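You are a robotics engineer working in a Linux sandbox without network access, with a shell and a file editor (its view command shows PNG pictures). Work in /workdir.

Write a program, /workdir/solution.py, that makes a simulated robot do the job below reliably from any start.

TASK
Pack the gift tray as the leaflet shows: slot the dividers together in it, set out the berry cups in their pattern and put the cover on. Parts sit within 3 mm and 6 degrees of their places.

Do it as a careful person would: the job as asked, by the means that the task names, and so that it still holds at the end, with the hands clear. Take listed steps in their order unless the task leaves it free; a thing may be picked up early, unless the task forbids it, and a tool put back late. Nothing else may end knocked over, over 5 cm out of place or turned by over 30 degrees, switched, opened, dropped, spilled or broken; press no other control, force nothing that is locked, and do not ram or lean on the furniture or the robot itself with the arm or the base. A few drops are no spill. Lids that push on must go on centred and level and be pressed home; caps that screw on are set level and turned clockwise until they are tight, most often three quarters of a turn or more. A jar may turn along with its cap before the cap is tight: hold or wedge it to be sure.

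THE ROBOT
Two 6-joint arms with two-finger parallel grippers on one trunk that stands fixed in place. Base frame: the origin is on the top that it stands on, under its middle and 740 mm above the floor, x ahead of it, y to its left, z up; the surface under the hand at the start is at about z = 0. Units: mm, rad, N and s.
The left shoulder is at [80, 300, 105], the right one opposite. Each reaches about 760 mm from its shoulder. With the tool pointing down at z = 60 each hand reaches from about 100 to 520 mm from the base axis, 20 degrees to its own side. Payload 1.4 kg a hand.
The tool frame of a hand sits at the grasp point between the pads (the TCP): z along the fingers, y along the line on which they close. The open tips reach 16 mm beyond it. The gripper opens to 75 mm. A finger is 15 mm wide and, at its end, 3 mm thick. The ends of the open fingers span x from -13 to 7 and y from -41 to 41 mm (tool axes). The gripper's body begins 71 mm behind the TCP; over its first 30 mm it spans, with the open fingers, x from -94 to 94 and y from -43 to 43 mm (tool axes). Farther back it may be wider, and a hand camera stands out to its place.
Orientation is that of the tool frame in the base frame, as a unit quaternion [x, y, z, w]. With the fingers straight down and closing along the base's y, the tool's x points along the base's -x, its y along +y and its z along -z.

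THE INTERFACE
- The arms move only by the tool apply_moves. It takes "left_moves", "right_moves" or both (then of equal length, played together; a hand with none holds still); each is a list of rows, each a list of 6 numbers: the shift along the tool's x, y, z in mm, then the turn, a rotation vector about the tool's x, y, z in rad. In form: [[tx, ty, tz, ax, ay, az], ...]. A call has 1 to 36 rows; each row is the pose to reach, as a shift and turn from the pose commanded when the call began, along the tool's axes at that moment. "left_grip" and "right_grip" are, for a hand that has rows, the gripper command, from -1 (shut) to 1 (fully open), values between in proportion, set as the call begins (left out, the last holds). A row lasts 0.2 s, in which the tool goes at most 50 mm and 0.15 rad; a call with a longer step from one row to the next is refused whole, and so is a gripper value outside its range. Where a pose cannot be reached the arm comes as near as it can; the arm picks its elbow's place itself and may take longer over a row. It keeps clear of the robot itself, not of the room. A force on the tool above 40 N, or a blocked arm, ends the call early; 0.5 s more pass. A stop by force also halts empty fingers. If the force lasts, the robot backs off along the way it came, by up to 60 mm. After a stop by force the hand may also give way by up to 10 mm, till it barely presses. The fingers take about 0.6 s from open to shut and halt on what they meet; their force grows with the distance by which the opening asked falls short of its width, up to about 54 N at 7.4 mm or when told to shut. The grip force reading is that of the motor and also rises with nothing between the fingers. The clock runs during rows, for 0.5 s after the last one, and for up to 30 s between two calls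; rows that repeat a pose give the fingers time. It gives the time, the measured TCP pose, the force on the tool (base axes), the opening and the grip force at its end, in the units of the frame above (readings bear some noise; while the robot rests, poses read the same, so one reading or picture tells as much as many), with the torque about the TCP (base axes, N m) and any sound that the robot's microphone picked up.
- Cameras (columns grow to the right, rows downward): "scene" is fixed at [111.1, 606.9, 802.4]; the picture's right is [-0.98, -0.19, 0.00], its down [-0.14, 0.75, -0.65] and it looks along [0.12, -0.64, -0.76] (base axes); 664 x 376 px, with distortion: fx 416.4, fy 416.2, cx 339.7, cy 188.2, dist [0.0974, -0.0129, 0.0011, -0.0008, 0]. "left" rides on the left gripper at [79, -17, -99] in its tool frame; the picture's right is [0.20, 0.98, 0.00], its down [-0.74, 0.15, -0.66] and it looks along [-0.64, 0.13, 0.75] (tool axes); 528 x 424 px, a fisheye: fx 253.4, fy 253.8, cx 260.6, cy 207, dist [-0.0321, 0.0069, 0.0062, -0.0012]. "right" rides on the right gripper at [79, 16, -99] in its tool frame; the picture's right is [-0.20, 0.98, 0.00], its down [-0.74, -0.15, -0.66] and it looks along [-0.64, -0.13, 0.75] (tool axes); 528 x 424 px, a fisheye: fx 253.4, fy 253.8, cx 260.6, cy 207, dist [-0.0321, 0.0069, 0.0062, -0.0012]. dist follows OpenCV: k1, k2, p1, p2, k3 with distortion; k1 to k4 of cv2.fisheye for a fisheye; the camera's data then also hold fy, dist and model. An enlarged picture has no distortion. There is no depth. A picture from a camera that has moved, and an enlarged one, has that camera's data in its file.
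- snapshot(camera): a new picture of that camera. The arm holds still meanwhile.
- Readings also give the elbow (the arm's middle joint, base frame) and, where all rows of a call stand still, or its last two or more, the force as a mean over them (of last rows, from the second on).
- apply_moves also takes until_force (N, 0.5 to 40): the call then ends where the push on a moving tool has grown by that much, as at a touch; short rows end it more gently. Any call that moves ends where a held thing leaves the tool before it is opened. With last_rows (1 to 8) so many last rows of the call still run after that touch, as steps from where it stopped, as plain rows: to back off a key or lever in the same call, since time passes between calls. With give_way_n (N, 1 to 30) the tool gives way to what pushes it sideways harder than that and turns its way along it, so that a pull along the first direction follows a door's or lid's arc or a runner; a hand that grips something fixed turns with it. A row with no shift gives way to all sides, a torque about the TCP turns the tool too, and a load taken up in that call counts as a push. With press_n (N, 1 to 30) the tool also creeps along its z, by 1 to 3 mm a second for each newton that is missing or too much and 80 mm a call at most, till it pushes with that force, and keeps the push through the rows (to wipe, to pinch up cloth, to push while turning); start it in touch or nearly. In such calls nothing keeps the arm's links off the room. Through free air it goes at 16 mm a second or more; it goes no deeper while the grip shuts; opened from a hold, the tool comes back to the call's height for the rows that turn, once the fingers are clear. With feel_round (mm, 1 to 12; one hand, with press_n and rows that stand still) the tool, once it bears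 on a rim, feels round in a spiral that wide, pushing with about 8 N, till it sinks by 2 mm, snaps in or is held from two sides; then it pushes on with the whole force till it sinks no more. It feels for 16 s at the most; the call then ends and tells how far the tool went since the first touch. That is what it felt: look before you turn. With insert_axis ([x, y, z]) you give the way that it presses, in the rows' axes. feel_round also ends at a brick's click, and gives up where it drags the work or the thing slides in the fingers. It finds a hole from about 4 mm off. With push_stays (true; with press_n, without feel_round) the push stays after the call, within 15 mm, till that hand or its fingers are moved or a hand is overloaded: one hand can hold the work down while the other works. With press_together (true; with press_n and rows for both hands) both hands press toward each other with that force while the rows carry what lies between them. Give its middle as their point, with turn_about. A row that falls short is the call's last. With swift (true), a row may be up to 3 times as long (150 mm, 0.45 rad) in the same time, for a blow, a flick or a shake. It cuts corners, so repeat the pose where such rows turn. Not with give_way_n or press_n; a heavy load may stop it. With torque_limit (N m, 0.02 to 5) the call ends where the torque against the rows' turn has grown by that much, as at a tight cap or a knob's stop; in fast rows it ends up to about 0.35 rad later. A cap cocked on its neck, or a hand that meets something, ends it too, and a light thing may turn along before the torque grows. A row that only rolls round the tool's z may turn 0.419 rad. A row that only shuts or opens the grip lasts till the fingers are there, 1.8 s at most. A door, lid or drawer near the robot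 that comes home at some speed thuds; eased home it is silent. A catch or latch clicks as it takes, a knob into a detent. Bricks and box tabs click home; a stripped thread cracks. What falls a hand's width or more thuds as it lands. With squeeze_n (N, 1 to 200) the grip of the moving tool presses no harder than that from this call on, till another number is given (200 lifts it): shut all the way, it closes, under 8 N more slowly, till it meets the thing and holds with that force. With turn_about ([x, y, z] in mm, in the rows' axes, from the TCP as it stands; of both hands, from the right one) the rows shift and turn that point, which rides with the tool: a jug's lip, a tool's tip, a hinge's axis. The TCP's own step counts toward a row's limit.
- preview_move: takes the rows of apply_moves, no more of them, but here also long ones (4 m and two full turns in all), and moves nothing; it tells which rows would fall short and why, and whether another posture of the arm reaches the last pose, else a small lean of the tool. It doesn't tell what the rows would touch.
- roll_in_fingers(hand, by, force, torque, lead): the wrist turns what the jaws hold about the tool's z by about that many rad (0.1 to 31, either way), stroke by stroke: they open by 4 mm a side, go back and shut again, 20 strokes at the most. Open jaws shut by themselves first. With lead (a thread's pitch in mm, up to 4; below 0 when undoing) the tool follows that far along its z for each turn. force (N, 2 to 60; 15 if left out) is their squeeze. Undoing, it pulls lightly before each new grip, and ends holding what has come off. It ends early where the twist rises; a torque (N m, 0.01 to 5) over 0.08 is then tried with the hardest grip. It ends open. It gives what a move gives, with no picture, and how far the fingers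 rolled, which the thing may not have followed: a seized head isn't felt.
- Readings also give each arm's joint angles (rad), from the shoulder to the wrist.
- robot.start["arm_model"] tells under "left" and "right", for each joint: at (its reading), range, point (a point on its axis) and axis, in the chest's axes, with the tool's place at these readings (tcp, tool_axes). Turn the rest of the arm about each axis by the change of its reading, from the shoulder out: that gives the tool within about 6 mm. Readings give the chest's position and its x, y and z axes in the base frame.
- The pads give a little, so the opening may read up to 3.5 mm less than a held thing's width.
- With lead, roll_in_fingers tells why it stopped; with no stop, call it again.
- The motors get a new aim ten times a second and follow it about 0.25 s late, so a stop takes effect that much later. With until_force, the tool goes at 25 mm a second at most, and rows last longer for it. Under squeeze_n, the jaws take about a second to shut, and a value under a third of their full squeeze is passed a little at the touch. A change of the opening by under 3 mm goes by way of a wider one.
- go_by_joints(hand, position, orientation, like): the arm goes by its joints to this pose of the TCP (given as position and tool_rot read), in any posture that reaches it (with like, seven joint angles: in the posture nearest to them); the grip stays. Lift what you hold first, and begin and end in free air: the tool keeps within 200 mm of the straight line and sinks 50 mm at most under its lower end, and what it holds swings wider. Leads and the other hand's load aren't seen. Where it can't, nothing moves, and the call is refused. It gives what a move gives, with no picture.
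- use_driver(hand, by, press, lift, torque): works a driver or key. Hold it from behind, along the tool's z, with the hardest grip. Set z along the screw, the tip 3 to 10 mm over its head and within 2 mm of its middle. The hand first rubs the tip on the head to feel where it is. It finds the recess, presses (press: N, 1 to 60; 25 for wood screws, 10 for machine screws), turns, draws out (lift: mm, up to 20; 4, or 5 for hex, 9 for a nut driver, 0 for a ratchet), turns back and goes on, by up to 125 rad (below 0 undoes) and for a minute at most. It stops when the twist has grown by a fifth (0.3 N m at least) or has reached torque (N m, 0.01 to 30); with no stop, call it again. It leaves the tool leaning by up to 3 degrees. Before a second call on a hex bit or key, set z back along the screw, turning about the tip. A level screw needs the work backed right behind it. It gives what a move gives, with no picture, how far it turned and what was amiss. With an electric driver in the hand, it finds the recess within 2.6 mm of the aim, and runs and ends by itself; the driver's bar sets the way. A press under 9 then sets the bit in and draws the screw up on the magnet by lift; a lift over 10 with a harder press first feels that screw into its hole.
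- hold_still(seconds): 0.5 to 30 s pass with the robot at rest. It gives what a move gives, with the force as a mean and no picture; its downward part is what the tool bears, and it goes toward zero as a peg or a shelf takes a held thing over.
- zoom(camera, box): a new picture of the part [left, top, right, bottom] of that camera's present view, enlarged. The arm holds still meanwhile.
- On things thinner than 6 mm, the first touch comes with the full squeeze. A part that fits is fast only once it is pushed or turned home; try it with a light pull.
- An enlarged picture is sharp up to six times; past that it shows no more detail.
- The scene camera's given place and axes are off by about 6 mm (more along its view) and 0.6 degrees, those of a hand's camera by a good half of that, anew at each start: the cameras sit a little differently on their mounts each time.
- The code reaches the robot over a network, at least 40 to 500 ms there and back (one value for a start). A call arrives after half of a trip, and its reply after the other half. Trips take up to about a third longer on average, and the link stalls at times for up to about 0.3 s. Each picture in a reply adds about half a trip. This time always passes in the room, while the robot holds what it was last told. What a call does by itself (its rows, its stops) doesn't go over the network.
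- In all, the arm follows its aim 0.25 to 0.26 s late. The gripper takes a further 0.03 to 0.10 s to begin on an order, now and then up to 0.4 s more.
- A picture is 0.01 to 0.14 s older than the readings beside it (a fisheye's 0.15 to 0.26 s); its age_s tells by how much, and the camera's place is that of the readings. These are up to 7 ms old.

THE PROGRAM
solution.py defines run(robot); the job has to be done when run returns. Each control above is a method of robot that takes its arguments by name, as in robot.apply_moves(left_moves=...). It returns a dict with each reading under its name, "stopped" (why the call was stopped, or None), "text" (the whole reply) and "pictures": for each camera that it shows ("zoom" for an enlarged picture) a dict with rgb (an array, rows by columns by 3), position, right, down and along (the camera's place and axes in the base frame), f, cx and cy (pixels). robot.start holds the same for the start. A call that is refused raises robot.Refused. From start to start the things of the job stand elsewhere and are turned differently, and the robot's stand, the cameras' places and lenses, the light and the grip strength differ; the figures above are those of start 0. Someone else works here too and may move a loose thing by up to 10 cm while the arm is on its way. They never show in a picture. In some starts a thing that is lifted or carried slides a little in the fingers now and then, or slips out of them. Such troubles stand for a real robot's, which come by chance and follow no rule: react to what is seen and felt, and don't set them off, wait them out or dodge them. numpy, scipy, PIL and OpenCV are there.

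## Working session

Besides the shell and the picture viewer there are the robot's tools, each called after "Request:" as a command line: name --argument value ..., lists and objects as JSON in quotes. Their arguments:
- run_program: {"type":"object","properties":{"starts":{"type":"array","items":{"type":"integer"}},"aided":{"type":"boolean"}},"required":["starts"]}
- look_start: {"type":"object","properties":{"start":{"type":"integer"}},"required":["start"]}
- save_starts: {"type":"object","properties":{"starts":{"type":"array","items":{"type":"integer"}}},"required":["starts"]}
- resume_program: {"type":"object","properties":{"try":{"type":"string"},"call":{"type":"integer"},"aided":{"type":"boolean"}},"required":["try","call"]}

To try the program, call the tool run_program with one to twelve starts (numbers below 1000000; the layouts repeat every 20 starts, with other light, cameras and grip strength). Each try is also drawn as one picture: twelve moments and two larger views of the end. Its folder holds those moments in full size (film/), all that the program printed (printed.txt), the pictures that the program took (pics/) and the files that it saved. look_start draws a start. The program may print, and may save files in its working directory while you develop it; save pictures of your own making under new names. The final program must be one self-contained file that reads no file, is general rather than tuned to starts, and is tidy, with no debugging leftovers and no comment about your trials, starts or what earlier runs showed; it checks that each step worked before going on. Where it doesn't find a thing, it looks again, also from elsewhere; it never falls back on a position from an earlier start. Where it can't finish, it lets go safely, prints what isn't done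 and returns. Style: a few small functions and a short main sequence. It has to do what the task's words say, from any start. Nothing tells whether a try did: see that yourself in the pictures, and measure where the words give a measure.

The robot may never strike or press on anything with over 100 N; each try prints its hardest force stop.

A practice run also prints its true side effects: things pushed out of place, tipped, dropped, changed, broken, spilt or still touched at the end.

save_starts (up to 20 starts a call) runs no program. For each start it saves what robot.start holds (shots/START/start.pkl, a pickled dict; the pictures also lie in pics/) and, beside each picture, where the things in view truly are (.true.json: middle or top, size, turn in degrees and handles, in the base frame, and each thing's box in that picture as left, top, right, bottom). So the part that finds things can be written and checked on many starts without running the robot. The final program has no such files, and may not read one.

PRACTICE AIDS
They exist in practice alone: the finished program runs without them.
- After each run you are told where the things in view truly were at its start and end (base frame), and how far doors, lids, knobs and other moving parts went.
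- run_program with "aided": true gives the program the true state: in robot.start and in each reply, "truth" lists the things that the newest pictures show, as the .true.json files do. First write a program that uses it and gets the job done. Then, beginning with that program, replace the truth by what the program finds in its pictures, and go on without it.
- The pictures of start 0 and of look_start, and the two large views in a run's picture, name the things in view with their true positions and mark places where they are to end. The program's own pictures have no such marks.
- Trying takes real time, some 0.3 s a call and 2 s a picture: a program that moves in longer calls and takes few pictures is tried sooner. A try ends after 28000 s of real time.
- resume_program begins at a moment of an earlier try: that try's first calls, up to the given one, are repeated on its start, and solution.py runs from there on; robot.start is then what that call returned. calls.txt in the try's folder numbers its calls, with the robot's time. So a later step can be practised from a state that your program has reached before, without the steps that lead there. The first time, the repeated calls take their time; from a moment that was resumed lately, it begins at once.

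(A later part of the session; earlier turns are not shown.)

```bash
cd /workdir; cat src/f_steps.py
```

```text
# ---------------------------------------------------------------- looking for the parts

def look_over(bench, arm_spots, heading):
    """Pictures of these places, each by the given arm."""
    return [bench.view(arm, spot, heading + 2.1 * k) for k, (arm, spot) in enumerate(arm_spots)]


def survey(bench, heading):
    """Pictures of the whole table. Each arm begins with the tray, which corrects it."""
    spots = np.array([(x, y) for y in (360, 180, 0, -180, -360) for x in (-110, 160)])
    return look_over(bench, [(arm, spot) for arm in bench.arms
                             for spot in [(0, 0)] + [s for s in spots if bench.nearest_arm(s) is arm]], heading)


def find_cups(bench, pictures, cups):
    """Gives lost cups of one colour the best places in the pictures that nothing else explains."""
    taken = FURNITURE[2:] + bench.robot_blocks(bench.arms[0]) + bench.others(None)
    spots = [spot for spot in cup_spots(pictures, cups[0].shapes[0].colour) if depth_to(taken, spot) > 10]
    found = sorted((measure_cup(pictures, cups[0], cup_poses(*spot[:2])) for spot in spots[:len(cups) + 3]), key=lambda result: -result[0])
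    for cup, (by_colour, by_stem, place) in zip(cups, found):
        if by_colour + 0.15 * by_stem > 0.58:
            cup.place, cup.lost = place, False


def find_flat(pictures, part):
    """Finds the tray or the cover."""
    place = part.spot(pictures)
    if place is not None:
        part.place = place
        nearest = sorted(pictures, key=lambda p: norm(p.pixels(moved(inv(p.camera), part.balls(place)[:, :3]).mean(0)) - p.centre * (1, 0.6)))
        part.lost = not any(part.measure(picture) for picture in nearest[:3])


def find_lost(bench, pictures):
    if bench.tray.lost:
        found = Tray()
        found.DRIFT = spread((4, 4, 0.01), (0.003, 0.003, 3))
        find_flat(pictures, found)
        bench.move_tray(found.place)
    for part in bench.parts:
        if part.lost and isinstance(part, Cover):
            find_flat(pictures, part)
        elif part.lost and isinstance(part, Strip):
            nearest = sorted(pictures, key=lambda picture: norm((picture.camera - part.place)[:3, 3]))
            part.find([picture.without(FURNITURE[2:-3] + bench.others(part)) for picture in nearest[:4]])
    for colour in (PINK, WHITE, DARK):
        cups = [part for part in bench.parts if part.lost and isinstance(part, Cup) and part.shapes[0].colour == colour]
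        if cups:
            find_cups(bench, pictures, cups)


def search(bench):
    """Looks for whatever is lost near where it was, and then all over the table."""
    for attempt in range(5):
        lost = [part for part in [bench.tray, *bench.parts] if part.lost]
        if not lost:
            return
        if attempt < 2 and lost[0].place is not None:
            spot = lost[0].place[:3, 3]
            find_lost(bench, look_over(bench, [(bench.nearest_arm(spot), spot)] * 3, attempt))
        elif attempt < 4:
            find_lost(bench, survey(bench, attempt))
    raise Failed(f"the {lost[0].name} was not found")


def check_around(bench, arm, part, wary):
    """Measures a part, and if wary its neighbours, in a new picture. Fails if one of them has been moved."""
    picture, before = bench.look(arm), part.place
    part.lost = not part.measure(picture) and not arm.partner.load
    for other in bench.parts if wary else []:
        near = depth_to(other.blocks(), before[:3, 3]) < 170 and not bench.tray.holds(other)
        if other is not part and near and not isinstance(other, Strip) and bench.in_view(picture, other):
            other.lost = not other.measure(picture, 0.18)
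    if any(other.lost for other in bench.parts) or norm(gap(part.place, before) * np.repeat([1, 40], 3)) > 12:
        raise Failed("something has been moved")


# ---------------------------------------------------------------- planning

class Goals:
    """Poses, in the tray's frame, where a part may be set down, and what speaks against each."""

    def __init__(self, poses, costs=0.0, most=1000):
        costs = costs + np.zeros(len(poses))
        best = np.argsort(costs, kind="stable")[:min(most, np.isfinite(costs).sum())]
        self.poses, self.costs = poses[best], costs[best]


def reach_costs(bench, arm, part, tools, width, blocks):
    """What speaks against each tool pose, coming from above; infinite where it is out of reach or would touch."""
    costs, down = np.full(len(tools), np.inf), np.flatnonzero(tools[:, 2, 2] < -0.55)
    if len(down):
        low, short = arm.solve(tools[down])
        down, low = down[short < 0.5], low[short < 0.5]
    if len(down):
        high, short = arm.solve(backed(tools[down], part.HOVER), low)
        postures = np.array([low, high])
        room = bench.clearance(arm, postures.reshape(-1, 6), blocks, width).reshape(2, -1).min(0)
        spare = np.minimum(postures - arm.limits[0], arm.limits[1] - postures).min((0, 2))
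        costs[down] = np.where((room > 0.5) & (short < 0.5), 30 / np.clip(room, 0.5, 20) + 25 * (1 + tools[down, 2, 2]) + 0.3 / (spare + 0.05), np.inf)
    return costs


def from_above(bench, tools):
    """Which tool poses point down enough to set a part down. In the tray the hand stays nearly upright, so that its camera sees the work."""
    return tools[..., 2, 2] < np.where(bench.tray.covers(tools) & (tools[..., 2, 3] < 110), -0.92, -0.55)


def goal_costs(bench, arm, part, goals, grip, grasp):
    """What speaks against each goal, for a part that is held so."""
    tools = bench.tray.place @ goals.poses @ grasp
    return reach_costs(bench, arm, part, tools, grip.loose, bench.obstacles(arm, part)) + goals.costs + 100 * ~from_above(bench, tools)


def move_costs(bench, arm, part, starts, goals, grip):
    """For each start pose and grasp: what speaks against gripping the part so and bringing it to the best of the goals."""
    picks, puts = starts[:, None] @ grip.poses, bench.tray.place @ goals.poses[:, None] @ grip.poses
    costs, usable = np.full(picks.shape[:2], np.inf), from_above(bench, puts).any(0)
    blocks = bench.obstacles(arm, part, grip.give) + bench.other_hand(arm)
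    costs[:, usable] = reach_costs(bench, arm, part, picks[:, usable].reshape(-1, 4, 4), grip.wide, blocks).reshape(len(starts), -1)
    for k in np.flatnonzero(np.isfinite(costs.min(0))):
        costs[:, k] += goal_costs(bench, arm, part, goals, grip, grip.poses[k]).min()
    slant = np.maximum(0.5 - picks[..., 2, :3] @ unit(arm.lens[:3, 3]), 0)
    tried = sum(norm(gap(picks, tool) * np.repeat([1, 40], 3), axis=-1) < 14 for tool in part.failed_grips)
    return costs + grip.costs + 20 * slant + 25 * tried


class Move:
    """The best way to bring a part to one of some goals: the arm, the part's turn, the grasp and how the part then sits.
    With onward goals, the other hand takes it over and brings it there."""

    def __init__(self, bench, part, goals, grip=None, arms=None, onward=None):
        self.part, self.goals, self.grip, self.onward = part, goals, grip or part.GRIP, onward
        arms, leeway = arms or bench.arms, part.leeway()
        costs = np.array([[move_costs(bench, arm, part, part.place @ part.TURNS @ roll, goals, self.grip) + 4 * bool(k)
                           for k, roll in enumerate(leeway)] for arm in arms])
        arm, roll, turn, grasp = np.unravel_index(costs.argmin(), costs.shape)
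        self.cost, self.arm, self.turn = costs.min(), arms[arm], part.TURNS[turn]
        self.grasp, self.in_hand = leeway[roll] @ self.grip.poses[grasp], inv(self.grip.poses[grasp])


def onward_costs(bench, part, poses, goals, arms=None):
    """What speaks against a further move from each of these poses, given in groups that look alike, to the goals."""
    costs = [move_costs(bench, arm, part, bench.tray.place @ poses.reshape(-1, 4, 4), goals, part.GRIP) for arm in arms or bench.arms]
    return 15 + np.reshape(costs, (len(costs), len(poses), -1)).min((0, 2))


def room_at(bench, part, poses):
    """How far the part would be from all other things, in each of these poses."""
    balls = part.balls(np.eye(4))
    return (depth_to(bench.obstacles(bench.arms[0], part)[2:], moved(poses, balls[:, :3])) - balls[:, 3]).min(1)


def resting_places(bench, part, near, shun=(0, 0, 1000)):
    """Free and level spots where a part can wait, near one place and well away from another. Dividers show only on the mat."""
    spots, balls = plane(range(-165, 300, 45), range(-540, 541, 45), 0).reshape(-1, 3), part.balls(np.eye(4))
    spots[:, 2] = ground(spots[:, 0], spots[:, 1])
    poses = pairs(pose(spots[spots[:, 2] >= BOARD_Z * isinstance(part, Strip)]), part.HEADINGS)
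    spots, points, room = poses[:, :3, 3], moved(poses, balls[:, :3]), room_at(bench, part, poses)
    level = np.all([ground(points[..., 0] + x, points[..., 1] + y) == spots[:, 2:] for x, y in COMPASS[6::12] * (balls[0, 3] * 2 + 5)], (0, 2))
    reach = np.min([abs(norm(spots - arm.shoulder(), axis=1) - 300) for arm in bench.arms], 0)
    costs = 300 / np.clip(room, 1, 60) + (reach + norm(spots - near, axis=1)) / 50
    free = level & (room > 12) & (norm(points - shun, axis=-1).min(1) > 125)
    return Goals(inv(bench.tray.place) @ poses, np.where(free, costs, np.inf), 10 + 4 * len(part.HEADINGS))


def varied(goals, changes, costs=0.0):
    """Each goal with each of these changes."""
    return Goals(pairs(goals.poses, changes), (goals.costs[:, None] + costs + np.zeros(len(changes))).ravel())


def some_turns(part):
    return part.TURNS[::len(part.TURNS) // 12 or 1]


def choices(bench, part, goal):
    """Moves that get a part toward its goal, simplest first."""
    yield Move(bench, part, goal)
    upright, here = lean(part.place) < 45, part.place[:3, 3]
    middle = np.mean([arm.shoulder() for arm in bench.arms], 0) + (200, 0, 0)
    spots = resting_places(bench, part, middle if isinstance(part, Strip) else (here + bench.tray.place[:3, 3]) / 2)
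    onward = np.minimum(onward_costs(bench, part, spots.poses[:, None] @ some_turns(part), goal), np.inf if upright else 60)
    spots = varied(Goals(spots.poses, spots.costs + onward), some_turns(part))
    if upright:
        yield Move(bench, part, spots)
    else:
        yield from passing(bench, part, middle, spots) if isinstance(part, Strip) else righting(bench, part, spots)
    for other in bench.parts:
        if other is not part and not other.packed and not isinstance(other, Strip) and depth_to(other.blocks(), here) < 100:
            yield Move(bench, other, aside(bench, other, here))


def passing(bench, strip, middle, spots):
    """Moves for a divider that lies flat: one hand lifts it by its edges and holds it out aslant, and the other stands it up."""
    between = pose(middle * (1, 1, 0) + list(itertools.product((-30, 30), (-70, 0, 70), (70, 100))))
    for arm, yaw in zip(bench.arms, (0, 180)):
        poses = pairs(between, turns("z", range(yaw - 40, yaw + 41, 20)) @ about("x", 45))
        poses = inv(bench.tray.place) @ poses[room_at(bench, strip, poses) > 15]
        goals = Goals(poses, onward_costs(bench, strip, poses[:, None] @ strip.TURNS, spots, [arm.partner]), 20)
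        yield Move(bench, strip, goals, strip.BY_EDGES, [arm], spots)


def righting(bench, cup, spots):
    """Moves for a cup on its side: stand it up, if need be leaning a little, as it rights itself; or lay it where that is easier."""
    tilts = np.array([0, -10, 10, -20, 20])
    upright = varied(spots, [raised(about("y", tilt), 16 * abs(np.sin(np.radians(tilt)))) for tilt in tilts], tilts ** 2 / 40)
    yield Move(bench, cup, upright)
    lying = spots.poses[:, None] @ cup.LYING
    lying = varied(Goals(lying[:, 0], onward_costs(bench, cup, lying, upright)), turns("z", (0, 180)))
    yield Move(bench, cup, lying)
    yield Move(bench, cup, varied(lying, turns("z", (90,))), cup.BY_ENDS)


def aside(bench, part, shun=(0, 0, 1000)):
    """Goals that only get a part out of the way, as it stands or lies."""
    spots = varied(resting_places(bench, part, part.place[:3, 3], shun), some_turns(part), 150)
    return spots if lean(part.place) < 40 else varied(spots, part.LYING)


def next_move(bench, part, goal):
    """The move to make next; stray cups in the tray come first."""
    for other in bench.parts:
        if isinstance(other, Cup) and other is not part and not other.packed and bench.tray.holds(other):
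            return Move(bench, other, aside(bench, other))
    moves = []
    for move in choices(bench, part, goal):
        moves.append(move)
        if min(move.cost for move in moves) < 45 * len(moves):
            break
    return min(moves, key=lambda move: move.cost)


# ---------------------------------------------------------------- picking and placing

def check_grip(arm):
    """Fails if the opening shows that the part is not in the hand."""
    part = arm.load
    part.place = arm.tool @ part.in_hand
    if not arm.hold.least < arm.width < arm.hold.most:
        part.lost, part.in_hand, arm.load = True, None, None
        arm.grip(arm.hold.loose)
        raise Failed(f"the {part.name} is not in the hand")


def watch(bench, arm):
    """Checks that the part is still in the hand, and by a picture how it sits there."""
    check_grip(arm)
    arm.load.measure_in_hand(bench.look(arm), arm.tool, arm.hold.slip)


def sway(bench, arm):
    """The shift by which the held part is rocked, which is done only in the tray."""
    return arm.hold.sway * arm.load.place[:3, 0] * bench.tray.covers(arm.load.place)


def lift(bench, arm, height):
    arm.glide(raised(arm.tool, height), 4 if sway(bench, arm).any() else 10, sway(bench, arm))
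    watch(bench, arm)


def approach(bench, move, wary):
    """Brings the open hand down on a part while looking at it."""
    arm, part, grasp, give = move.arm, move.part, move.grasp, move.grip.give
    above = backed(part.place @ grasp, max(125 - (part.place @ grasp)[2, 3], 45))
    bench.travel(arm, arm.solve(above[None])[0][0])
    for height, within in ((32, 4), (17, 1.5)):
        check_around(bench, arm, part, wary)
        if bench.clearance(arm, arm.solve((part.place @ grasp)[None])[0], bench.obstacles(arm, part, give)) < -1.5:
            raise Failed(f"something is in the way of the {part.name}")
        arm.settle(backed(part.place @ grasp, height + give), within)
    if not arm.settle(backed(part.place @ grasp, give), 1.2, part.LEVER):
        part.failed_grips.append(arm.tool)
        arm.glide(backed(arm.tool, 50))
        raise Failed(f"the hand does not get to the {part.name}")
    if give:
        arm.glide(backed(arm.tool, -give))


def pick(bench, move, wary):
    """Grips a part and lifts it. If the other hand holds it, that one lets go."""
    arm, part = move.arm, move.part
    if np.isinf(move.cost):
        raise Failed(f"no hand can reach the {part.name}")
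    part.place = part.place @ move.turn
    bench.use(arm)
    arm.grip(move.grip.wide)
    approach(bench, move, wary)
    arm.grip(0, move.grip.squeeze)
    if not move.grip.least < arm.width < move.grip.most:
        part.failed_grips.append(arm.tool)
        part.lost = not arm.partner.load
        arm.grip(move.grip.wide)
        arm.glide(backed(arm.tool, 50))
        raise Failed(f"the fingers have missed the {part.name}")
    if arm.partner.load:
        let_go(arm.partner)
    arm.load, arm.hold, part.in_hand = part, move.grip, move.in_hand
    part.in_hand[[0, 2], 3] = (inv(arm.tool) @ part.place)[[0, 2], 3]
    bench.use(arm)
    lift(bench, arm, part.HOVER)


def carry(bench, arm, goals):
    """Carries the held part to above the handiest goal, and returns that."""
    part = arm.load
    costs = goal_costs(bench, arm, part, goals, arm.hold, inv(part.in_hand))
    if np.isinf(costs).all():
        raise Failed(f"the {part.name} can't be set down as it is held")
    goal = goals.poses[costs.argmin()]
    bench.use(arm)
    bench.travel(arm, arm.solve(raised(bench.tray.place @ goal @ inv(part.in_hand), part.HOVER)[None])[0][0])
    check_grip(arm)
    return goal


def hand_over(bench, move):
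    """Has the other hand take over. Returns the move that this hand has to finish."""
    move.arm.settle(bench.tray.place @ carry(bench, move.arm, move.goals) @ inv(move.part.in_hand), 3)
    watch(bench, move.arm)
    onward = Move(bench, move.part, move.onward, arms=[move.arm.partner])
    pick(bench, onward, False)
    return onward


def align(bench, arm, goal, within):
    """Brings the held part to a pose in the tray's frame, by eye. Tells whether it is near."""
    part = arm.load
    for _ in range(4):
        arm.settle(bench.tray.place @ goal @ inv(part.in_hand), 0.75 * within, part.LEVER)
        watch(bench, arm)
        miss = arm.off_by(bench.tray.place @ goal @ inv(part.in_hand), part.LEVER)
        if miss < within or bench.tray.lost:
            break
    return miss < 3 * within and not bench.tray.lost


def thread(bench, arm, goal):
    """Lowers a divider's ends past the rim. An end that catches there tilts it, and is drawn off. Returns the shifted goal."""
    part = arm.load
    for _ in range(3):
        arm.glide(bench.tray.place @ raised(goal, 20) @ inv(part.in_hand), 2.5, sway(bench, arm))
        watch(bench, arm)
        if abs(part.place[2, 0]) < 0.025:
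            break
        back = pose((-2 * np.sign(part.place[2, 0]), 0, 0))
        goal = goal @ back
        arm.glide(part.place @ back @ inv(part.in_hand))
    return goal


def lower(bench, arm, goal):
    """Lowers the held part to a pose in the tray's frame. Tells whether it has got there."""
    part = arm.load
    if not all(align(bench, arm, raised(goal, height), within) for height, within in part.STAGES):
        return False
    if sway(bench, arm).any():
        goal = thread(bench, arm, goal)
    seat = bench.tray.place @ goal @ inv(part.in_hand)
    for depth in (1, 5, 14):
        if not arm.glide(raised(seat, -depth), 2.5, sway(bench, arm)) or arm.tool[2, 3] < seat[2, 3] + 1 + depth / 2:
            break
    if depth > 1:
        arm.glide(arm.tool)
    check_grip(arm)
    return part.miss(bench.tray.place @ goal) < 2.5


def let_go(arm):
    part = arm.load
    arm.grip(arm.hold.loose)
    arm.load = part.in_hand = None
    arm.glide(backed(arm.tool, part.HOVER))


def put(bench, arm, goals):
    """Sets the held part down at the handiest goal, lets go and looks where it has come to rest."""
    part = arm.load
    for _ in range(4):
        goal = carry(bench, arm, goals)
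        if lower(bench, arm, goal):
            break
        lift(bench, arm, max(goal[2, 3] + part.HOVER - part.place[2, 3], 5))
        search(bench)
    else:
        raise Failed(f"the {part.name} does not go home")
    let_go(arm)
    part.place = bench.tray.place @ goal
    if 5 < lean(goal) < 45:
        part.place = cup_poses(*part.place[:2, 3])[0]
    part.lost = not part.measure(bench.look(arm))


def free_hands(bench):
    """Sets down whatever a hand still holds, at a resting place or else right below."""
    for arm in bench.arms:
        try:
            if arm.load:
                put(bench, arm, aside(bench, arm.load))
        except Failed:
            if arm.load:
                arm.load.lost = True
                arm.glide(raised(arm.tool, FLOOR_Z - arm.load.balls(arm.load.place)[:, 2].min()), 5)
                let_go(arm)


def handiest(bench, name, goal, begun):
    """The part of this name that is at the goal already, or else the one begun with, or the loose one that is easiest to bring there."""
    parts = [part for part in bench.parts if part.name == name]
    there = [part for part in parts if norm((bench.tray.place @ goal - part.place)[:3, 3]) < 20]
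    loose = (part for part in parts if not part.packed)
    return there[0] if there else begun or min(loose, key=lambda part: Move(bench, part, Goals(goal @ part.TURNS)).cost)


def fit_in(bench, name, goal):
    """Brings a part of this name to a place in the tray."""
    part, wary = None, True
    for _ in range(12):
        search(bench)
        part = handiest(bench, name, goal, part)
        part.packed = part.miss(bench.tray.place @ goal) < 1
        if part.packed:
            return
        move = next_move(bench, part, Goals(goal @ part.TURNS))
        try:
            pick(bench, move, wary)
            if move.onward:
                move = hand_over(bench, move)
            put(bench, move.arm, move.goals)
        except Failed:
            wary = False
            free_hands(bench)
    raise Failed(f"the {name} is not in its place")


def inspect(bench, jobs):
    """Looks at the tray from two sides. Tells whether each of these parts is at its place."""
    names, spot = [name for name, _ in jobs], bench.tray.place[:3, 3]
    pictures = look_over(bench, [(bench.nearest_arm(spot), spot)] * 2, 0.1)
    for part in bench.parts:
        if part.packed and part.name in names:
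            part.lost = not any([part.measure(picture) for picture in pictures])
            part.packed = not part.lost and min(part.miss(bench.tray.place @ goal) for name, goal in jobs if name == part.name) < 1.2
    return sum(part.packed for part in bench.parts if part.name in names) == len(jobs)


def pack(bench, jobs):
    """Does one step of the leaflet, till all of it is seen to be right."""
    for _ in range(3):
        for name, goal in jobs:
            fit_in(bench, name, goal)
        if inspect(bench, jobs):
            return
    raise Failed(f"a {jobs[-1][0]} does not stay in its place")


# ---------------------------------------------------------------- the job

def places(name, cells, yaw=0):
    """Goals in the tray's frame, from positions counted in cells."""
    return [(name, pose((x * PITCH, y * PITCH, FLOOR_Z)) @ about("z", yaw)) for x, y in cells]


LEAFLET_STEPS = {
    "gold dividers": places("gold divider", [(0.5, 0), (-0.5, 0)], 90),
    "white dividers": places("white divider", [(0, 0.5), (0, -0.5)]),
    "berry cups": (places("dark cup", [(0, 0)]) + places("white cup", [(0, 1), (1, 0), (-1, 0), (0, -1)])
                   + places("pink cup", [(1, 1), (-1, 1), (1, -1), (-1, -1)])),
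    "cover": places("cover", [(0, 0)])}


def find_board(robot):
    """The board's pose in the base frame. If the first pictures don't show it, the hands turn to look from elsewhere."""
    pictures, arms = list(robot.start["pictures"].values()), [Arm(robot, side, np.eye(4)) for side in SIDES]
    for turn in (0.3, 0.6, -0.3, None):
        board = find_tray([Picture(data, np.array([0, 0, 100.0])) for data in pictures])
        if board is not None:
            return board
        if turn is not None:
            for arm, other, sign in zip(arms, arms[::-1], (1, -1)):
                arm.partner = other
                arm.follow([np.array([sign * turn, *FOLDED])])
            pictures = [robot.snapshot(camera=camera)["pictures"][camera] for camera in ("scene", *SIDES)]
    raise Failed("the tray was not found")


def set_up(robot):
    """Finds the board, corrects the arms and finds the parts."""
    strips = [Strip("gold divider", GOLD, at) for at in HOLDERS[:2]] + [Strip("white divider", WHITE, at) for at in HOLDERS[2:]]
    cups = [Cup("dark cup", DARK)] + [Cup(name, colour) for name, colour in [("white cup", WHITE), ("pink cup", PINK)] * 4]
    bench = Bench(robot, inv(find_board(robot)), [*strips, Cover(), *cups])
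    find_lost(bench, survey(bench, 0.0))
    return bench


def run(robot):
    bench, to_do = None, dict(LEAFLET_STEPS)
    try:
        bench = set_up(robot)
        for step, jobs in LEAFLET_STEPS.items():
            pack(bench, jobs)
            del to_do[step]
    except (Failed, robot.Refused) as trouble:
        print(f"Not done: {', '.join(to_do)} ({trouble}).")
    if bench:
        free_hands(bench)
        for arm in bench.arms:
            bench.use(arm)
```

```bash
cd /workdir; cat dev/foot.py dev/x2.py dev/mk.py dev/lg.sh; nproc
```

```text
# ================= development logging
import pickle as _pickle, time as _time, traceback as _tb
np.set_printoptions(linewidth=200, precision=2, suppress=True)
LOG = []; _lines = open('log.txt', 'w'); _state = dict(n=0, t=0, t0=_time.time())
def say(*a):
    print('[%3d %5.0f %4.0f]' % (_state['n'], _state['t'], _time.time() - _state['t0']), *a, file=_lines, flush=True)
def v6(T): return vector6(T) * [1, 1, 1, 57.296, 57.296, 57.296]
class Spy:
    def __init__(s, r): s._r = r; s.start = r.start; s.Refused = r.Refused; s.truth = None
    def __getattr__(s, name):
        def call(**kw):
            _state['n'] += 1
            t0 = _time.time(); r = getattr(s._r, name)(**kw); _state['in ' + name] = _state.get('in ' + name, 0) + _time.time() - t0
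            _state['t'] = r.get('time_s', _state['t'])
            if r.get('truth'): s.truth = r['truth']
            LOG.append(dict(kind='call', n=_state['n'], name=name, kw=kw, r={k: v for k, v in r.items() if k not in ('pictures', 'text')}))
            odd = [l for l in r['text'].split('\n') if 'reach' in l or 'sound' in l or 'heard' in l]
            if r['stopped'] or odd: say('!!', name, r['stopped'], odd)
            return r
        return call
_look = Arm.look
def _logged_look(s, *a, **k):
    before = s.tool; pre = dict(errors=s.errors.copy(), cov=s.cov.astype(np.float32))
    p, place = _look(s, *a, **k); p.n = _state['n']; _state['width'] = s.width
    LOG.append(dict(kind='look', n=p.n, side=s.side, camera=p.camera, tool=s.tool, lens=s.lens, width=s.width, joints=s.joints, slack=s.slack, share=max(p.shares),
                    stand=s.stand, cast=s.cast.copy(), truth=s.robot.truth, tray=place, **pre))
    say('  look', s.side[0], 'shares %.2f %.2f' % tuple(p.shares), 'jump', gap(s.tool, before) * [1, 1, 1, 57.3, 57.3, 57.3], 'at', s.tool[:3, 3].round(), 'tray', v6(place)[[0, 1, 5]], _true(a[0])[:28] if p.shares[1] else '')
    return p, place
Arm.look = _logged_look
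def _wrap(owner, name, after=None, before=None):
    f = getattr(owner, name) if owner else globals()[name]
    def g(*a, **k):
        if before: before(*a, **k)
        try: r = f(*a, **k)
        except Failed as e:
            if not hasattr(e, 'said'): e.said = 1; say('FAILED', e)
            raise
        if after: after(r, *a, **k)
        return r
    setattr(owner, name, g) if owner else globals().__setitem__(name, g)
def _fp(r, picture, shape, guess, frame, cov, reaches):
    _state['share'] = r[1][-1]; _state['shares'] = r[1]
_wrap(None, 'fit_pose', _fp)
_wrap(None, 'measure_cup', lambda r, *a: _state.update(score=r[0]))
def _true(part):
    t = _state['spy'].truth
    if not t: return ''
    m = moved(part.place, [(0, 0, {Tray: 28.5, Strip: 14, Cup: 25, Cover: 44}[type(part)])])[0] + _state.get('o', 0)
    t = [x for x in t if {Tray: 'gift tray', Strip: 'strip', Cup: 'cup', Cover: 'cover'}[type(part)] in x['name'] and 'board' not in x['name']]
    if not t: return ''
    x = min(t, key=lambda x: norm(x['centre'] - m)); return 'est-true %s tilt %s yaw %s' % (m - x['centre'], x['tilt'], x['yaw'])
def _rec(kind, s, picture, ok):
    LOG.append(dict(kind=kind, n=getattr(picture, 'n', 0), name=s.name, place=s.place, in_hand=s.in_hand, ok=ok))
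def _m(r, s, picture, *a):
    _rec('measure', s, picture, r)
    if not isinstance(s, Tray) or not r or norm(s.place[:3, 3] - _state.get('tr', 0)) > 0.7: _state.update(tr=s.place[:3, 3]) if isinstance(s, Tray) else 0; say('  measure', s.name, r, 'share %.2f' % _state['share'], ('score %.2f' % _state['score']) if isinstance(s, Cup) else '', v6(s.place), _true(s))
_wrap(Part, 'measure', _m)
def _h(r, s, picture, tool, slip):
    s.place = tool @ s.in_hand; _rec('hand', s, picture, r)
    say('  inhand', 'share', np.round(_state['shares'], 2), 'w %.1f' % _state['width'], v6(DOWN @ s.in_hand), 'place', v6(s.place), _true(s))
_wrap(Part, 'measure_in_hand', _h)
_wrap(None, 'pick', before=lambda b, m, w: say('PICK', m.part.name, v6(m.part.place).round(), len(m.goals.poses), 'goals cost %.0f' % m.cost, m.arm.side, '' if m.grip is m.part.GRIP else 'OTHERGRIP', '' if np.allclose(m.grasp @ m.in_hand, np.eye(4), atol=1e-3) else 'ROLLED', 'tilt %.0f' % (180 - lean(m.part.place @ m.turn @ m.grasp))))
_wrap(None, 'put', before=lambda b, a, g: say('PUT', a.load.name, len(g.poses), a.side, 'tilt %.0f' % (180 - lean(a.tool))))
_wrap(None, 'fit_in', after=lambda r, b, n, g: say('DONE', n, g[:2, 3], '%.2f' % min(p.miss(b.tray.place @ g) for p in b.parts if p.name == n)))
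_wrap(None, 'inspect', after=lambda r, b, j: say('INSPECT', r))
_wrap(None, 'lower', after=lambda r, b, a, g: r or say('NOT HOME %.1f' % a.load.miss(b.tray.place @ g)))
_wrap(None, 'find_lost', after=lambda r, b, p: say('found', [(q.name[:6], q.place[:2, 3].round().astype(int).tolist(), round(lean(q.place))) if not q.lost else q.name + ' LOST' for q in b.parts[4:]] if any(q.lost for q in b.parts) or _state['n'] < 50 else 'all'))
_run = globals().get('run')
def run(robot):
    try:
        _state['spy'] = Spy(robot)
        for t in robot.start.get('truth', []):
            if 'strip' in t['name'] and t['centre'][0] > 300 and 'o' not in _state: _state['o'] = np.array([290. if t['centre'][0] in (430, 475) else 240., t['centre'][1], 0])
        globals().get('trial', _run)(_state['spy'])
    except Exception:
        say(_tb.format_exc()); print(_tb.format_exc()[-600:])
    say('END cpu %.0f' % _time.process_time(), {k: round(v) for k, v in _state.items() if k.startswith('in ')})
    _pickle.dump(dict(log=LOG, start={k: v for k, v in robot.start.items() if k != 'pictures'}), open('log.pkl', 'wb'))
def _sf(r, s, pictures):
    LOG.append(dict(kind='find', ns=[p.n for p in pictures], n=_state['n'], name=s.name, place=s.place, lost=s.lost, before=_state['before'], others=_state['others']))
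    say('FIND', s.name, 'lost' if s.lost else 'ok', 'lean %.0f' % lean(s.place), v6(s.place).round(1), _true(s))
_wrap(Strip, 'find', _sf, lambda s, p: _state.update(before=s.place, others=FURNITURE[2:-3] + _state['bench'].others(s)))
_wrap(None, 'find_lost', before=lambda b, p: _state.update(bench=b))
_wrap(None, 'thread', after=lambda r, b, a, g: norm(r - g) > 0.1 and say('UNHOOKED', (inv(g) @ r)[0, 3]))
_wrap(None, 'hand_over', before=lambda *a: say('HANDOVER'))
# experiment: let go of each divider in mid-air once
_put0 = put
def trial(robot):
    rng = np.random.RandomState(int(abs(robot.start['left_position'][0] * 100 + robot.start['right_position'][2] * 1e4)) % 99991)
    def put1(bench, arm, goals):
        part = arm.load
        if hasattr(part, 'dropped') or not isinstance(part, Strip): return _put0(bench, arm, goals)
        part.dropped = True
        goal = bench.tray.place @ goals.poses[goal_costs(bench, arm, part, goals, arm.hold, inv(part.in_hand)).argmin()]
        u, roll = rng.choice([0.1, 0.3, 0.5, 0.7, 0.9, 1.0]), rng.choice([0, -6, 6, -12, 12])
        d = gap(goal, part.place); at = pose(part.place[:3, 3] * (1, 1, 0) + u * d[:3] * (1, 1, 0) + (0, 0, rng.uniform(55, 85)), (0, 0, u * d[5])) @ pose(turn=vector6(part.place)[3:]) @ about('x', roll)
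        say('DROP', part.name, u, roll, v6(at).round())
        bench.travel(arm, arm.solve((at @ inv(part.in_hand))[None], arm.joints)[0][0])
        arm.grip(12)
        arm.hold = Strip.GRIP
        check_grip(arm)
    globals()['put'] = put1
    del LEAFLET_STEPS['berry cups'], LEAFLET_STEPS['cover']
    _run(robot)
import glob,sys
src=''.join(open(f).read() for f in sorted(glob.glob('/workdir/src/*.py')))
open('/workdir/main.py','w').write(src)
if len(sys.argv)>1:
    foot='' if sys.argv[1]=='final' else open('/workdir/dev/foot.py').read()+''.join(open('/workdir/dev/'+a).read() for a in sys.argv[1:] if a!='dev')
    open('/workdir/solution.py','w').write(src+foot)
#!/bin/bash
# usage: lg.sh run [grep pattern] [from] [to]
cut -c1-5,17-215 /workdir/runs/$1/log.txt | sed 's/  */ /g; s/\[ /[/g; s/ \]/]/g; s/-0\. /0 /g; s/\. / /g; s/\.\]/]/g; s/est-true/e-t/; s/shares/sh/; s/share/sh/' | grep -E "${2:-.}" | awk -F'[][ ]' -v a=${3:-0} -v b=${4:-99999} '{n=$2+0} n>=a && n<=b'
2
```

```bash
cd /workdir/dev; python mk.py dev x2.py; rm -rf /tmp/src_022; cp -r ../src /tmp/src_022; df -h /workdir | tail -1; du -sh ../runs
```

```text
/dev/vda        252G  2.8G   79G   4% /
1.4G	../runs
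```

Request:
run_program --starts '[21,22,24,25,27,31,33,34]' --aided true

```text
start 21: the program ran to its end; ended at 793 s after 439 calls; force stops 0; side effects: none; picture: runs/022_start21/film.png
truly, at the start (base frame, mm): divider strip middle [215.0, 435.0, 26.0], turned -90.0 degrees; divider strip middle [260.0, 435.0, 26.0], turned -90.0 degrees; divider strip middle [430.0, 180.0, 26.0], turned -90.0 degrees; divider strip middle [475.0, 180.0, 26.0], turned -90.0 degrees; berry cup middle [138.0, 105.0, 25.0], turned 8.0 degrees; berry cup middle [327.0, -154.0, 37.0], turned 92.0 degrees; berry cup middle [220.0, -94.0, 37.0], turned 14.0 degrees; berry cup middle [458.0, -182.0, 37.0], turned 21.0 degrees; berry cup middle [135.0, 41.0, 25.0], turned -34.0 degrees; berry cup middle [387.0, -228.0, 25.0], turned -170.0 degrees; berry cup middle [462.0, -113.0, 37.0], turned -136.0 degrees; berry cup middle [149.0, -154.0, 25.0], turned -96.0 degrees; berry cup middle [349.0, -64.0, 37.0], turned -64.0 degrees; gift cover middle [400.0, 435.0, 56.0], turned -90.0 degrees; gift tray parts board middle [340.0, 180.0, 12.0], turned -90.0 degrees; gift tray middle [290.0, 180.0, 29.0], turned -90.0 degrees
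truly, at the end (base frame, mm): divider strip middle [261.0, 181.0, 31.0], turned 90.0 degrees; divider strip middle [318.0, 181.0, 31.0], turned -90.0 degrees; divider strip middle [289.0, 210.0, 31.0], turned 0.0 degrees; divider strip middle [289.0, 153.0, 31.0], turned 180.0 degrees; berry cup middle [138.0, 105.0, 25.0], turned 8.0 degrees; berry cup middle [327.0, -154.0, 37.0], turned 92.0 degrees; berry cup middle [220.0, -94.0, 37.0], turned 14.0 degrees; berry cup middle [458.0, -182.0, 37.0], turned 21.0 degrees; berry cup middle [135.0, 41.0, 25.0], turned -34.0 degrees; berry cup middle [387.0, -228.0, 25.0], turned -170.0 degrees; berry cup middle [462.0, -113.0, 37.0], turned -136.0 degrees; berry cup middle [149.0, -154.0, 25.0], turned -96.0 degrees; berry cup middle [349.0, -64.0, 37.0], turned -64.0 degrees; gift cover middle [400.0, 435.0, 56.0], turned -90.0 degrees; gift tray middle [289.0, 181.0, 29.0], turned -90.0 degrees; gift tray parts board middle [340.0, 180.0, 12.0], turned -90.0 degrees

start 22: the program ran to its end; ended at 731 s after 402 calls; force stops 0; side effects: none; picture: runs/022_start22/film.png
truly, at the start (base frame, mm): divider strip middle [215.0, 335.0, 26.0], turned -90.0 degrees; divider strip middle [260.0, 335.0, 26.0], turned -90.0 degrees; divider strip middle [430.0, 80.0, 26.0], turned -90.0 degrees; divider strip middle [475.0, 80.0, 26.0], turned -90.0 degrees; berry cup middle [308.0, -169.0, 37.0], turned -108.0 degrees; berry cup middle [422.0, -228.0, 37.0], turned 22.0 degrees; berry cup middle [130.0, 9.0, 25.0], turned -17.0 degrees; berry cup middle [258.0, -249.0, 37.0], turned -17.0 degrees; berry cup middle [129.0, 220.0, 19.0], turned -97.0 degrees; berry cup middle [416.0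, -312.0, 25.0], turned 126.0 degrees; berry cup middle [134.0, -117.0, 25.0], turned -71.0 degrees; berry cup middle [460.0, -67.0, 37.0], turned -77.0 degrees; berry cup middle [215.0, -135.0, 37.0], turned -23.0 degrees; gift cover middle [400.0, 432.0, 56.0], turned 96.0 degrees; gift tray parts board middle [340.0, 80.0, 12.0], turned -90.0 degrees; gift tray middle [290.0, 80.0, 29.0], turned -90.0 degrees
truly, at the end (base frame, mm): divider strip middle [262.0, 79.0, 31.0], turned -90.0 degrees; divider strip middle [319.0, 79.0, 31.0], turned 90.0 degrees; divider strip middle [290.0, 108.0, 31.0], turned -180.0 degrees; divider strip middle [290.0, 51.0, 31.0], turned -180.0 degrees; berry cup middle [308.0, -169.0, 37.0], turned -108.0 degrees; berry cup middle [422.0, -228.0, 37.0], turned 22.0 degrees; berry cup middle [130.0, 9.0, 25.0], turned -17.0 degrees; berry cup middle [258.0, -249.0, 37.0], turned -17.0 degrees; berry cup middle [129.0, 220.0, 19.0], turned -97.0 degrees; berry cup middle [416.0, -312.0, 25.0], turned 126.0 degrees; berry cup middle [134.0, -117.0, 25.0], turned -71.0 degrees; berry cup middle [460.0, -67.0, 37.0], turned -77.0 degrees; berry cup middle [215.0, -135.0, 37.0], turned -23.0 degrees; gift cover middle [400.0, 432.0, 56.0], turned 96.0 degrees; truffle middle [200.0, 783.0, 8.0], turned 36.0 degrees; gift tray middle [290.0, 79.0, 29.0], turned -90.0 degrees

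start 24: the program ran to its end; ended at 200 s after 82 calls; force stops 0; side effects: none; picture: runs/022_start24/film.png
truly, at the start (base frame, mm): divider strip middle [215.0, 435.0, 26.0], turned -90.0 degrees; divider strip middle [260.0, 435.0, 26.0], turned -90.0 degrees; divider strip middle [430.0, 180.0, 26.0], turned -90.0 degrees; divider strip middle [475.0, 180.0, 26.0], turned -90.0 degrees; berry cup middle [463.0, -35.0, 37.0], turned -119.0 degrees; berry cup middle [145.0, 32.0, 25.0], turned -150.0 degrees; berry cup middle [286.0, -112.0, 37.0], turned -73.0 degrees; berry cup middle [142.0, -54.0, 25.0], turned -32.0 degrees; berry cup middle [217.0, -234.0, 21.0], turned 166.0 degrees; berry cup middle [314.0, -252.0, 19.0], turned -5.0 degrees; berry cup middle [382.0, -213.0, 25.0], turned -25.0 degrees; berry cup middle [214.0, -79.0, 37.0], turned 150.0 degrees; gift cover middle [400.0, 435.0, 56.0], turned -90.0 degrees; gift tray parts board middle [340.0, 180.0, 12.0], turned -90.0 degrees; gift tray middle [290.0, 180.0, 29.0], turned -90.0 degrees; gift tray leaflet middle [623.0, 175.0, 133.0], turned -90.0 degrees
truly, at the end (base frame, mm): divider strip middle [215.0, 435.0, 26.0], turned -90.0 degrees; divider strip middle [296.0, 245.0, 32.0], turned -1.0 degrees; divider strip middle [430.0, 180.0, 26.0], turned -90.0 degrees; divider strip middle [475.0, 180.0, 26.0], turned -90.0 degrees; berry cup middle [463.0, -35.0, 37.0], turned -119.0 degrees; berry cup middle [145.0, 32.0, 25.0], turned -150.0 degrees; berry cup middle [286.0, -112.0, 37.0], turned -72.0 degrees; berry cup middle [142.0, -54.0, 25.0], turned -32.0 degrees; berry cup middle [217.0, -234.0, 21.0], turned 166.0 degrees; berry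 cup middle [314.0, -252.0, 19.0], turned -5.0 degrees; berry cup middle [382.0, -213.0, 25.0], turned -25.0 degrees; berry cup middle [214.0, -79.0, 37.0], turned 150.0 degrees; gift cover middle [171.0, 675.0, 44.0], turned 0.0 degrees; gift tray middle [290.0, 180.0, 29.0], turned -90.0 degrees; gift tray parts board middle [340.0, 180.0, 12.0], turned -90.0 degrees
Not done: gold dividers, white dividers (the gold divider is not in its place).

start 25: the program ran to its end; ended at 775 s after 366 calls; force stops 0; side effects: none; picture: runs/022_start25/film.png
truly, at the start (base frame, mm): divider strip middle [215.0, 385.0, 26.0], turned -90.0 degrees; divider strip middle [260.0, 385.0, 26.0], turned -90.0 degrees; divider strip middle [430.0, 130.0, 26.0], turned -90.0 degrees; divider strip middle [475.0, 130.0, 26.0], turned -90.0 degrees; berry cup middle [448.0, -57.0, 37.0], turned -66.0 degrees; berry cup middle [322.0, -106.0, 37.0], turned 54.0 degrees; berry cup middle [240.0, -43.0, 37.0], turned 108.0 degrees; berry cup middle [407.0, -128.0, 37.0], turned -14.0 degrees; berry cup middle [137.0, 166.0, 25.0], turned -26.0 degrees; berry cup middle [255.0, -274.0, 25.0], turned -48.0 degrees; berry cup middle [174.0, -258.0, 25.0], turned -136.0 degrees; berry cup middle [468.0, -207.0, 37.0], turned 27.0 degrees; berry cup middle [136.0, -183.0, 25.0], turned -43.0 degrees; gift cover middle [373.0, 397.0, 56.0], turned -90.0 degrees; gift tray parts board middle [340.0, 130.0, 12.0], turned -90.0 degrees; gift tray middle [290.0, 130.0, 29.0], turned -90.0 degrees
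truly, at the end (base frame, mm): divider strip middle [211.0, -405.0, 37.0], turned -18.0 degrees; divider strip middle [432.0, -210.0, 13.0], turned 83.0 degrees; divider strip middle [430.0, 130.0, 26.0], turned -90.0 degrees; divider strip middle [475.0, 130.0, 26.0], turned -90.0 degrees; berry cup middle [448.0, -57.0, 37.0], turned -66.0 degrees; berry cup middle [322.0, -106.0, 37.0], turned 54.0 degrees; berry cup middle [240.0, -43.0, 37.0], turned 108.0 degrees; berry cup middle [407.0, -128.0, 37.0], turned -14.0 degrees; berry cup middle [137.0, 166.0, 25.0], turned -26.0 degrees; berry cup middle [255.0, -274.0, 25.0], turned -48.0 degrees; berry cup middle [174.0, -258.0, 25.0], turned -136.0 degrees; berry cup middle [468.0, -207.0, 37.0], turned 27.0 degrees; berry cup middle [136.0, -183.0, 25.0], turned -43.0 degrees; gift cover middle [215.0, 626.0, 44.0], turned 0.0 degrees; gift tray middle [219.0, -377.0, 42.0], turned 162.0 degrees; gift tray parts board middle [340.0, 130.0, 12.0], turned -90.0 degrees
Not done: gold dividers, white dividers (the tray was not found).

start 27: the program ran to its end; ended at 620 s after 300 calls; force stops 0; side effects: none; picture: runs/022_start27/film.png
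truly, at the start (base frame, mm): divider strip middle [215.0, 435.0, 26.0], turned -90.0 degrees; divider strip middle [260.0, 435.0, 26.0], turned -90.0 degrees; divider strip middle [430.0, 180.0, 26.0], turned -90.0 degrees; divider strip middle [475.0, 180.0, 26.0], turned -90.0 degrees; berry cup middle [132.0, -30.0, 25.0], turned 77.0 degrees; berry cup middle [415.0, -224.0, 25.0], turned 102.0 degrees; berry cup middle [363.0, -53.0, 37.0], turned 165.0 degrees; berry cup middle [452.0, -133.0, 37.0], turned -150.0 degrees; berry cup middle [144.0, 213.0, 25.0], turned -85.0 degrees; berry cup middle [269.0, -119.0, 37.0], turned 57.0 degrees; berry cup middle [289.0, -30.0, 37.0], turned 101.0 degrees; berry cup middle [203.0, -136.0, 37.0], turned 8.0 degrees; berry cup middle [307.0, -228.0, 25.0], turned 124.0 degrees; gift cover middle [456.0, 516.0, 53.0], turned 80.0 degrees; gift tray parts board middle [340.0, 180.0, 12.0], turned -90.0 degrees; gift tray middle [290.0, 180.0, 29.0], turned -90.0 degrees
truly, at the end (base frame, mm): divider strip middle [260.0, 183.0, 31.0], turned -90.0 degrees; divider strip middle [317.0, 183.0, 31.0], turned 90.0 degrees; divider strip middle [289.0, 211.0, 31.0], turned 0.0 degrees; divider strip middle [289.0, 155.0, 31.0], turned 180.0 degrees; berry cup middle [132.0, -30.0, 25.0], turned 77.0 degrees; berry cup middle [415.0, -224.0, 25.0], turned 102.0 degrees; berry cup middle [363.0, -53.0, 37.0], turned 165.0 degrees; berry cup middle [452.0, -133.0, 37.0], turned -150.0 degrees; berry cup middle [144.0, 213.0, 25.0], turned -85.0 degrees; berry cup middle [269.0, -119.0, 37.0], turned 57.0 degrees; berry cup middle [289.0, -30.0, 37.0], turned 101.0 degrees; berry cup middle [203.0, -136.0, 37.0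], turned 8.0 degrees; berry cup middle [307.0, -228.0, 25.0], turned 124.0 degrees; gift cover middle [456.0, 517.0, 53.0], turned 79.0 degrees; gift tray middle [288.0, 183.0, 29.0], turned -90.0 degrees; gift tray parts board middle [340.0, 180.0, 12.0], turned -90.0 degrees

start 31: the program ran to its end; ended at 528 s after 271 calls; force stops 0; side effects: none; picture: runs/022_start31/film.png
truly, at the start (base frame, mm): divider strip middle [215.0, 435.0, 26.0], turned -90.0 degrees; divider strip middle [260.0, 435.0, 26.0], turned -90.0 degrees; divider strip middle [430.0, 180.0, 26.0], turned -90.0 degrees; divider strip middle [475.0, 180.0, 26.0], turned -90.0 degrees; berry cup middle [113.0, 18.0, 19.0], turned 94.0 degrees; berry cup middle [469.0, 4.0, 37.0], turned 40.0 degrees; berry cup middle [237.0, 43.0, 37.0], turned 73.0 degrees; berry cup middle [316.0, -109.0, 37.0], turned -84.0 degrees; berry cup middle [131.0, -142.0, 25.0], turned -83.0 degrees; berry cup middle [472.0, -95.0, 37.0], turned 137.0 degrees; berry cup middle [412.0, -181.0, 37.0], turned -55.0 degrees; berry cup middle [326.0, -2.0, 37.0], turned -95.0 degrees; berry cup middle [326.0, -229.0, 25.0], turned -113.0 degrees; gift cover middle [380.0, 469.0, 56.0], turned -85.0 degrees; gift tray parts board middle [340.0, 180.0, 12.0], turned -90.0 degrees; gift tray middle [290.0, 180.0, 29.0], turned -90.0 degrees
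truly, at the end (base frame, mm): divider strip middle [319.0, 182.0, 31.0], turned 90.0 degrees; divider strip middle [262.0, 182.0, 31.0], turned 90.0 degrees; divider strip middle [290.0, 211.0, 31.0], turned -180.0 degrees; divider strip middle [291.0, 154.0, 31.0], turned -180.0 degrees; berry cup middle [113.0, 18.0, 19.0], turned 94.0 degrees; berry cup middle [469.0, 4.0, 37.0], turned 40.0 degrees; berry cup middle [241.0, -34.0, 37.0], turned 76.0 degrees; berry cup middle [316.0, -109.0, 37.0], turned -84.0 degrees; berry cup middle [131.0, -142.0, 25.0], turned -83.0 degrees; berry cup middle [472.0, -95.0, 37.0], turned 136.0 degrees; berry cup middle [412.0, -181.0, 37.0], turned -56.0 degrees; berry cup middle [326.0, -2.0, 37.0], turned -95.0 degrees; berry cup middle [326.0, -229.0, 25.0], turned -113.0 degrees; gift cover middle [380.0, 469.0, 56.0], turned -85.0 degrees; gift tray middle [290.0, 182.0, 29.0], turned -90.0 degrees; gift tray parts board middle [340.0, 180.0, 12.0], turned -90.0 degrees

start 33: the program ran to its end; ended at 593 s after 276 calls; force stops 0; side effects: none; picture: runs/022_start33/film.png
truly, at the start (base frame, mm): divider strip middle [215.0, 335.0, 26.0], turned -90.0 degrees; divider strip middle [260.0, 335.0, 26.0], turned -90.0 degrees; divider strip middle [430.0, 80.0, 26.0], turned -90.0 degrees; divider strip middle [475.0, 80.0, 26.0], turned -90.0 degrees; berry cup middle [119.0, -77.0, 19.0], turned 54.0 degrees; berry cup middle [445.0, -315.0, 25.0], turned -101.0 degrees; berry cup middle [148.0, 14.0, 25.0], turned 99.0 degrees; berry cup middle [297.0, -158.0, 37.0], turned 146.0 degrees; berry cup middle [150.0, 169.0, 25.0], turned -37.0 degrees; berry cup middle [443.0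, -250.0, 37.0], turned -11.0 degrees; berry cup middle [287.0, -246.0, 37.0], turned -52.0 degrees; berry cup middle [410.0, -58.0, 37.0], turned 158.0 degrees; berry cup middle [471.0, -122.0, 37.0], turned 166.0 degrees; gift cover middle [396.0, 290.0, 56.0], turned 89.0 degrees; gift tray parts board middle [340.0, 80.0, 12.0], turned -90.0 degrees; gift tray middle [290.0, 80.0, 29.0], turned -90.0 degrees
truly, at the end (base frame, mm): divider strip middle [262.0, 80.0, 31.0], turned -90.0 degrees; divider strip middle [319.0, 80.0, 31.0], turned -90.0 degrees; divider strip middle [291.0, 108.0, 31.0], turned 0.0 degrees; divider strip middle [291.0, 51.0, 31.0], turned -180.0 degrees; berry cup middle [119.0, -77.0, 19.0], turned 54.0 degrees; berry cup middle [445.0, -315.0, 25.0], turned -101.0 degrees; berry cup middle [148.0, 14.0, 25.0], turned 99.0 degrees; berry cup middle [297.0, -158.0, 37.0], turned 146.0 degrees; berry cup middle [150.0, 169.0, 25.0], turned -37.0 degrees; berry cup middle [443.0, -250.0, 37.0], turned -11.0 degrees; berry cup middle [287.0, -246.0, 37.0], turned -52.0 degrees; berry cup middle [410.0, -58.0, 37.0], turned 158.0 degrees; berry cup middle [471.0, -122.0, 37.0], turned 166.0 degrees; gift cover middle [396.0, 290.0, 56.0], turned 88.0 degrees; truffle middle [200.0, 783.0, 8.0], turned 36.0 degrees; truffle middle [300.0, 788.0, 8.0], turned 126.0 degrees

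start 34: the program ran to its end; ended at 2040 s after 1101 calls; force stops 0; side effects: none; picture: runs/022_start34/film.png
truly, at the start (base frame, mm): divider strip middle [215.0, 435.0, 26.0], turned -90.0 degrees; divider strip middle [260.0, 435.0, 26.0], turned -90.0 degrees; divider strip middle [430.0, 180.0, 26.0], turned -90.0 degrees; divider strip middle [475.0, 180.0, 26.0], turned -90.0 degrees; berry cup middle [307.0, -96.0, 37.0], turned 28.0 degrees; berry cup middle [123.0, 56.0, 25.0], turned -174.0 degrees; berry cup middle [307.0, 32.0, 37.0], turned -59.0 degrees; berry cup middle [127.0, -137.0, 25.0], turned 2.0 degrees; berry cup middle [323.0, 326.0, 37.0], turned -137.0 degrees; berry cup middle [361.0, -212.0, 25.0], turned 135.0 degrees; berry cup middle [455.0, -57.0, 37.0], turned 42.0 degrees; berry cup middle [150.0, -26.0, 25.0], turned -51.0 degrees; berry cup middle [431.0, -220.0, 21.0], turned 11.0 degrees; gift cover middle [435.0, 533.0, 54.0], turned 162.0 degrees; gift tray parts board middle [340.0, 180.0, 12.0], turned -90.0 degrees; gift tray middle [290.0, 180.0, 29.0], turned -90.0 degrees
truly, at the end (base frame, mm): divider strip middle [247.0, 164.0, 31.0], turned 93.0 degrees; divider strip middle [304.0, 166.0, 31.0], turned -87.0 degrees; divider strip middle [395.0, 361.0, 26.0], turned -45.0 degrees; divider strip middle [475.0, 179.0, 26.0], turned -90.0 degrees; berry cup middle [307.0, -97.0, 37.0], turned 28.0 degrees; berry cup middle [307.0, 31.0, 37.0], turned -59.0 degrees; berry cup middle [127.0, -137.0, 25.0], turned 2.0 degrees; berry cup middle [323.0, 325.0, 37.0], turned -137.0 degrees; berry cup middle [361.0, -212.0, 25.0], turned 135.0 degrees; berry cup middle [455.0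, -58.0, 37.0], turned 42.0 degrees; berry cup middle [431.0, -220.0, 21.0], turned 11.0 degrees; gift cover middle [437.0, 536.0, 53.0], turned 162.0 degrees; gift tray middle [275.0, 165.0, 29.0], turned -87.0 degrees; gift tray parts board middle [340.0, 179.0, 12.0], turned -90.0 degrees
Not done: white dividers (the white divider is not in its place).
```

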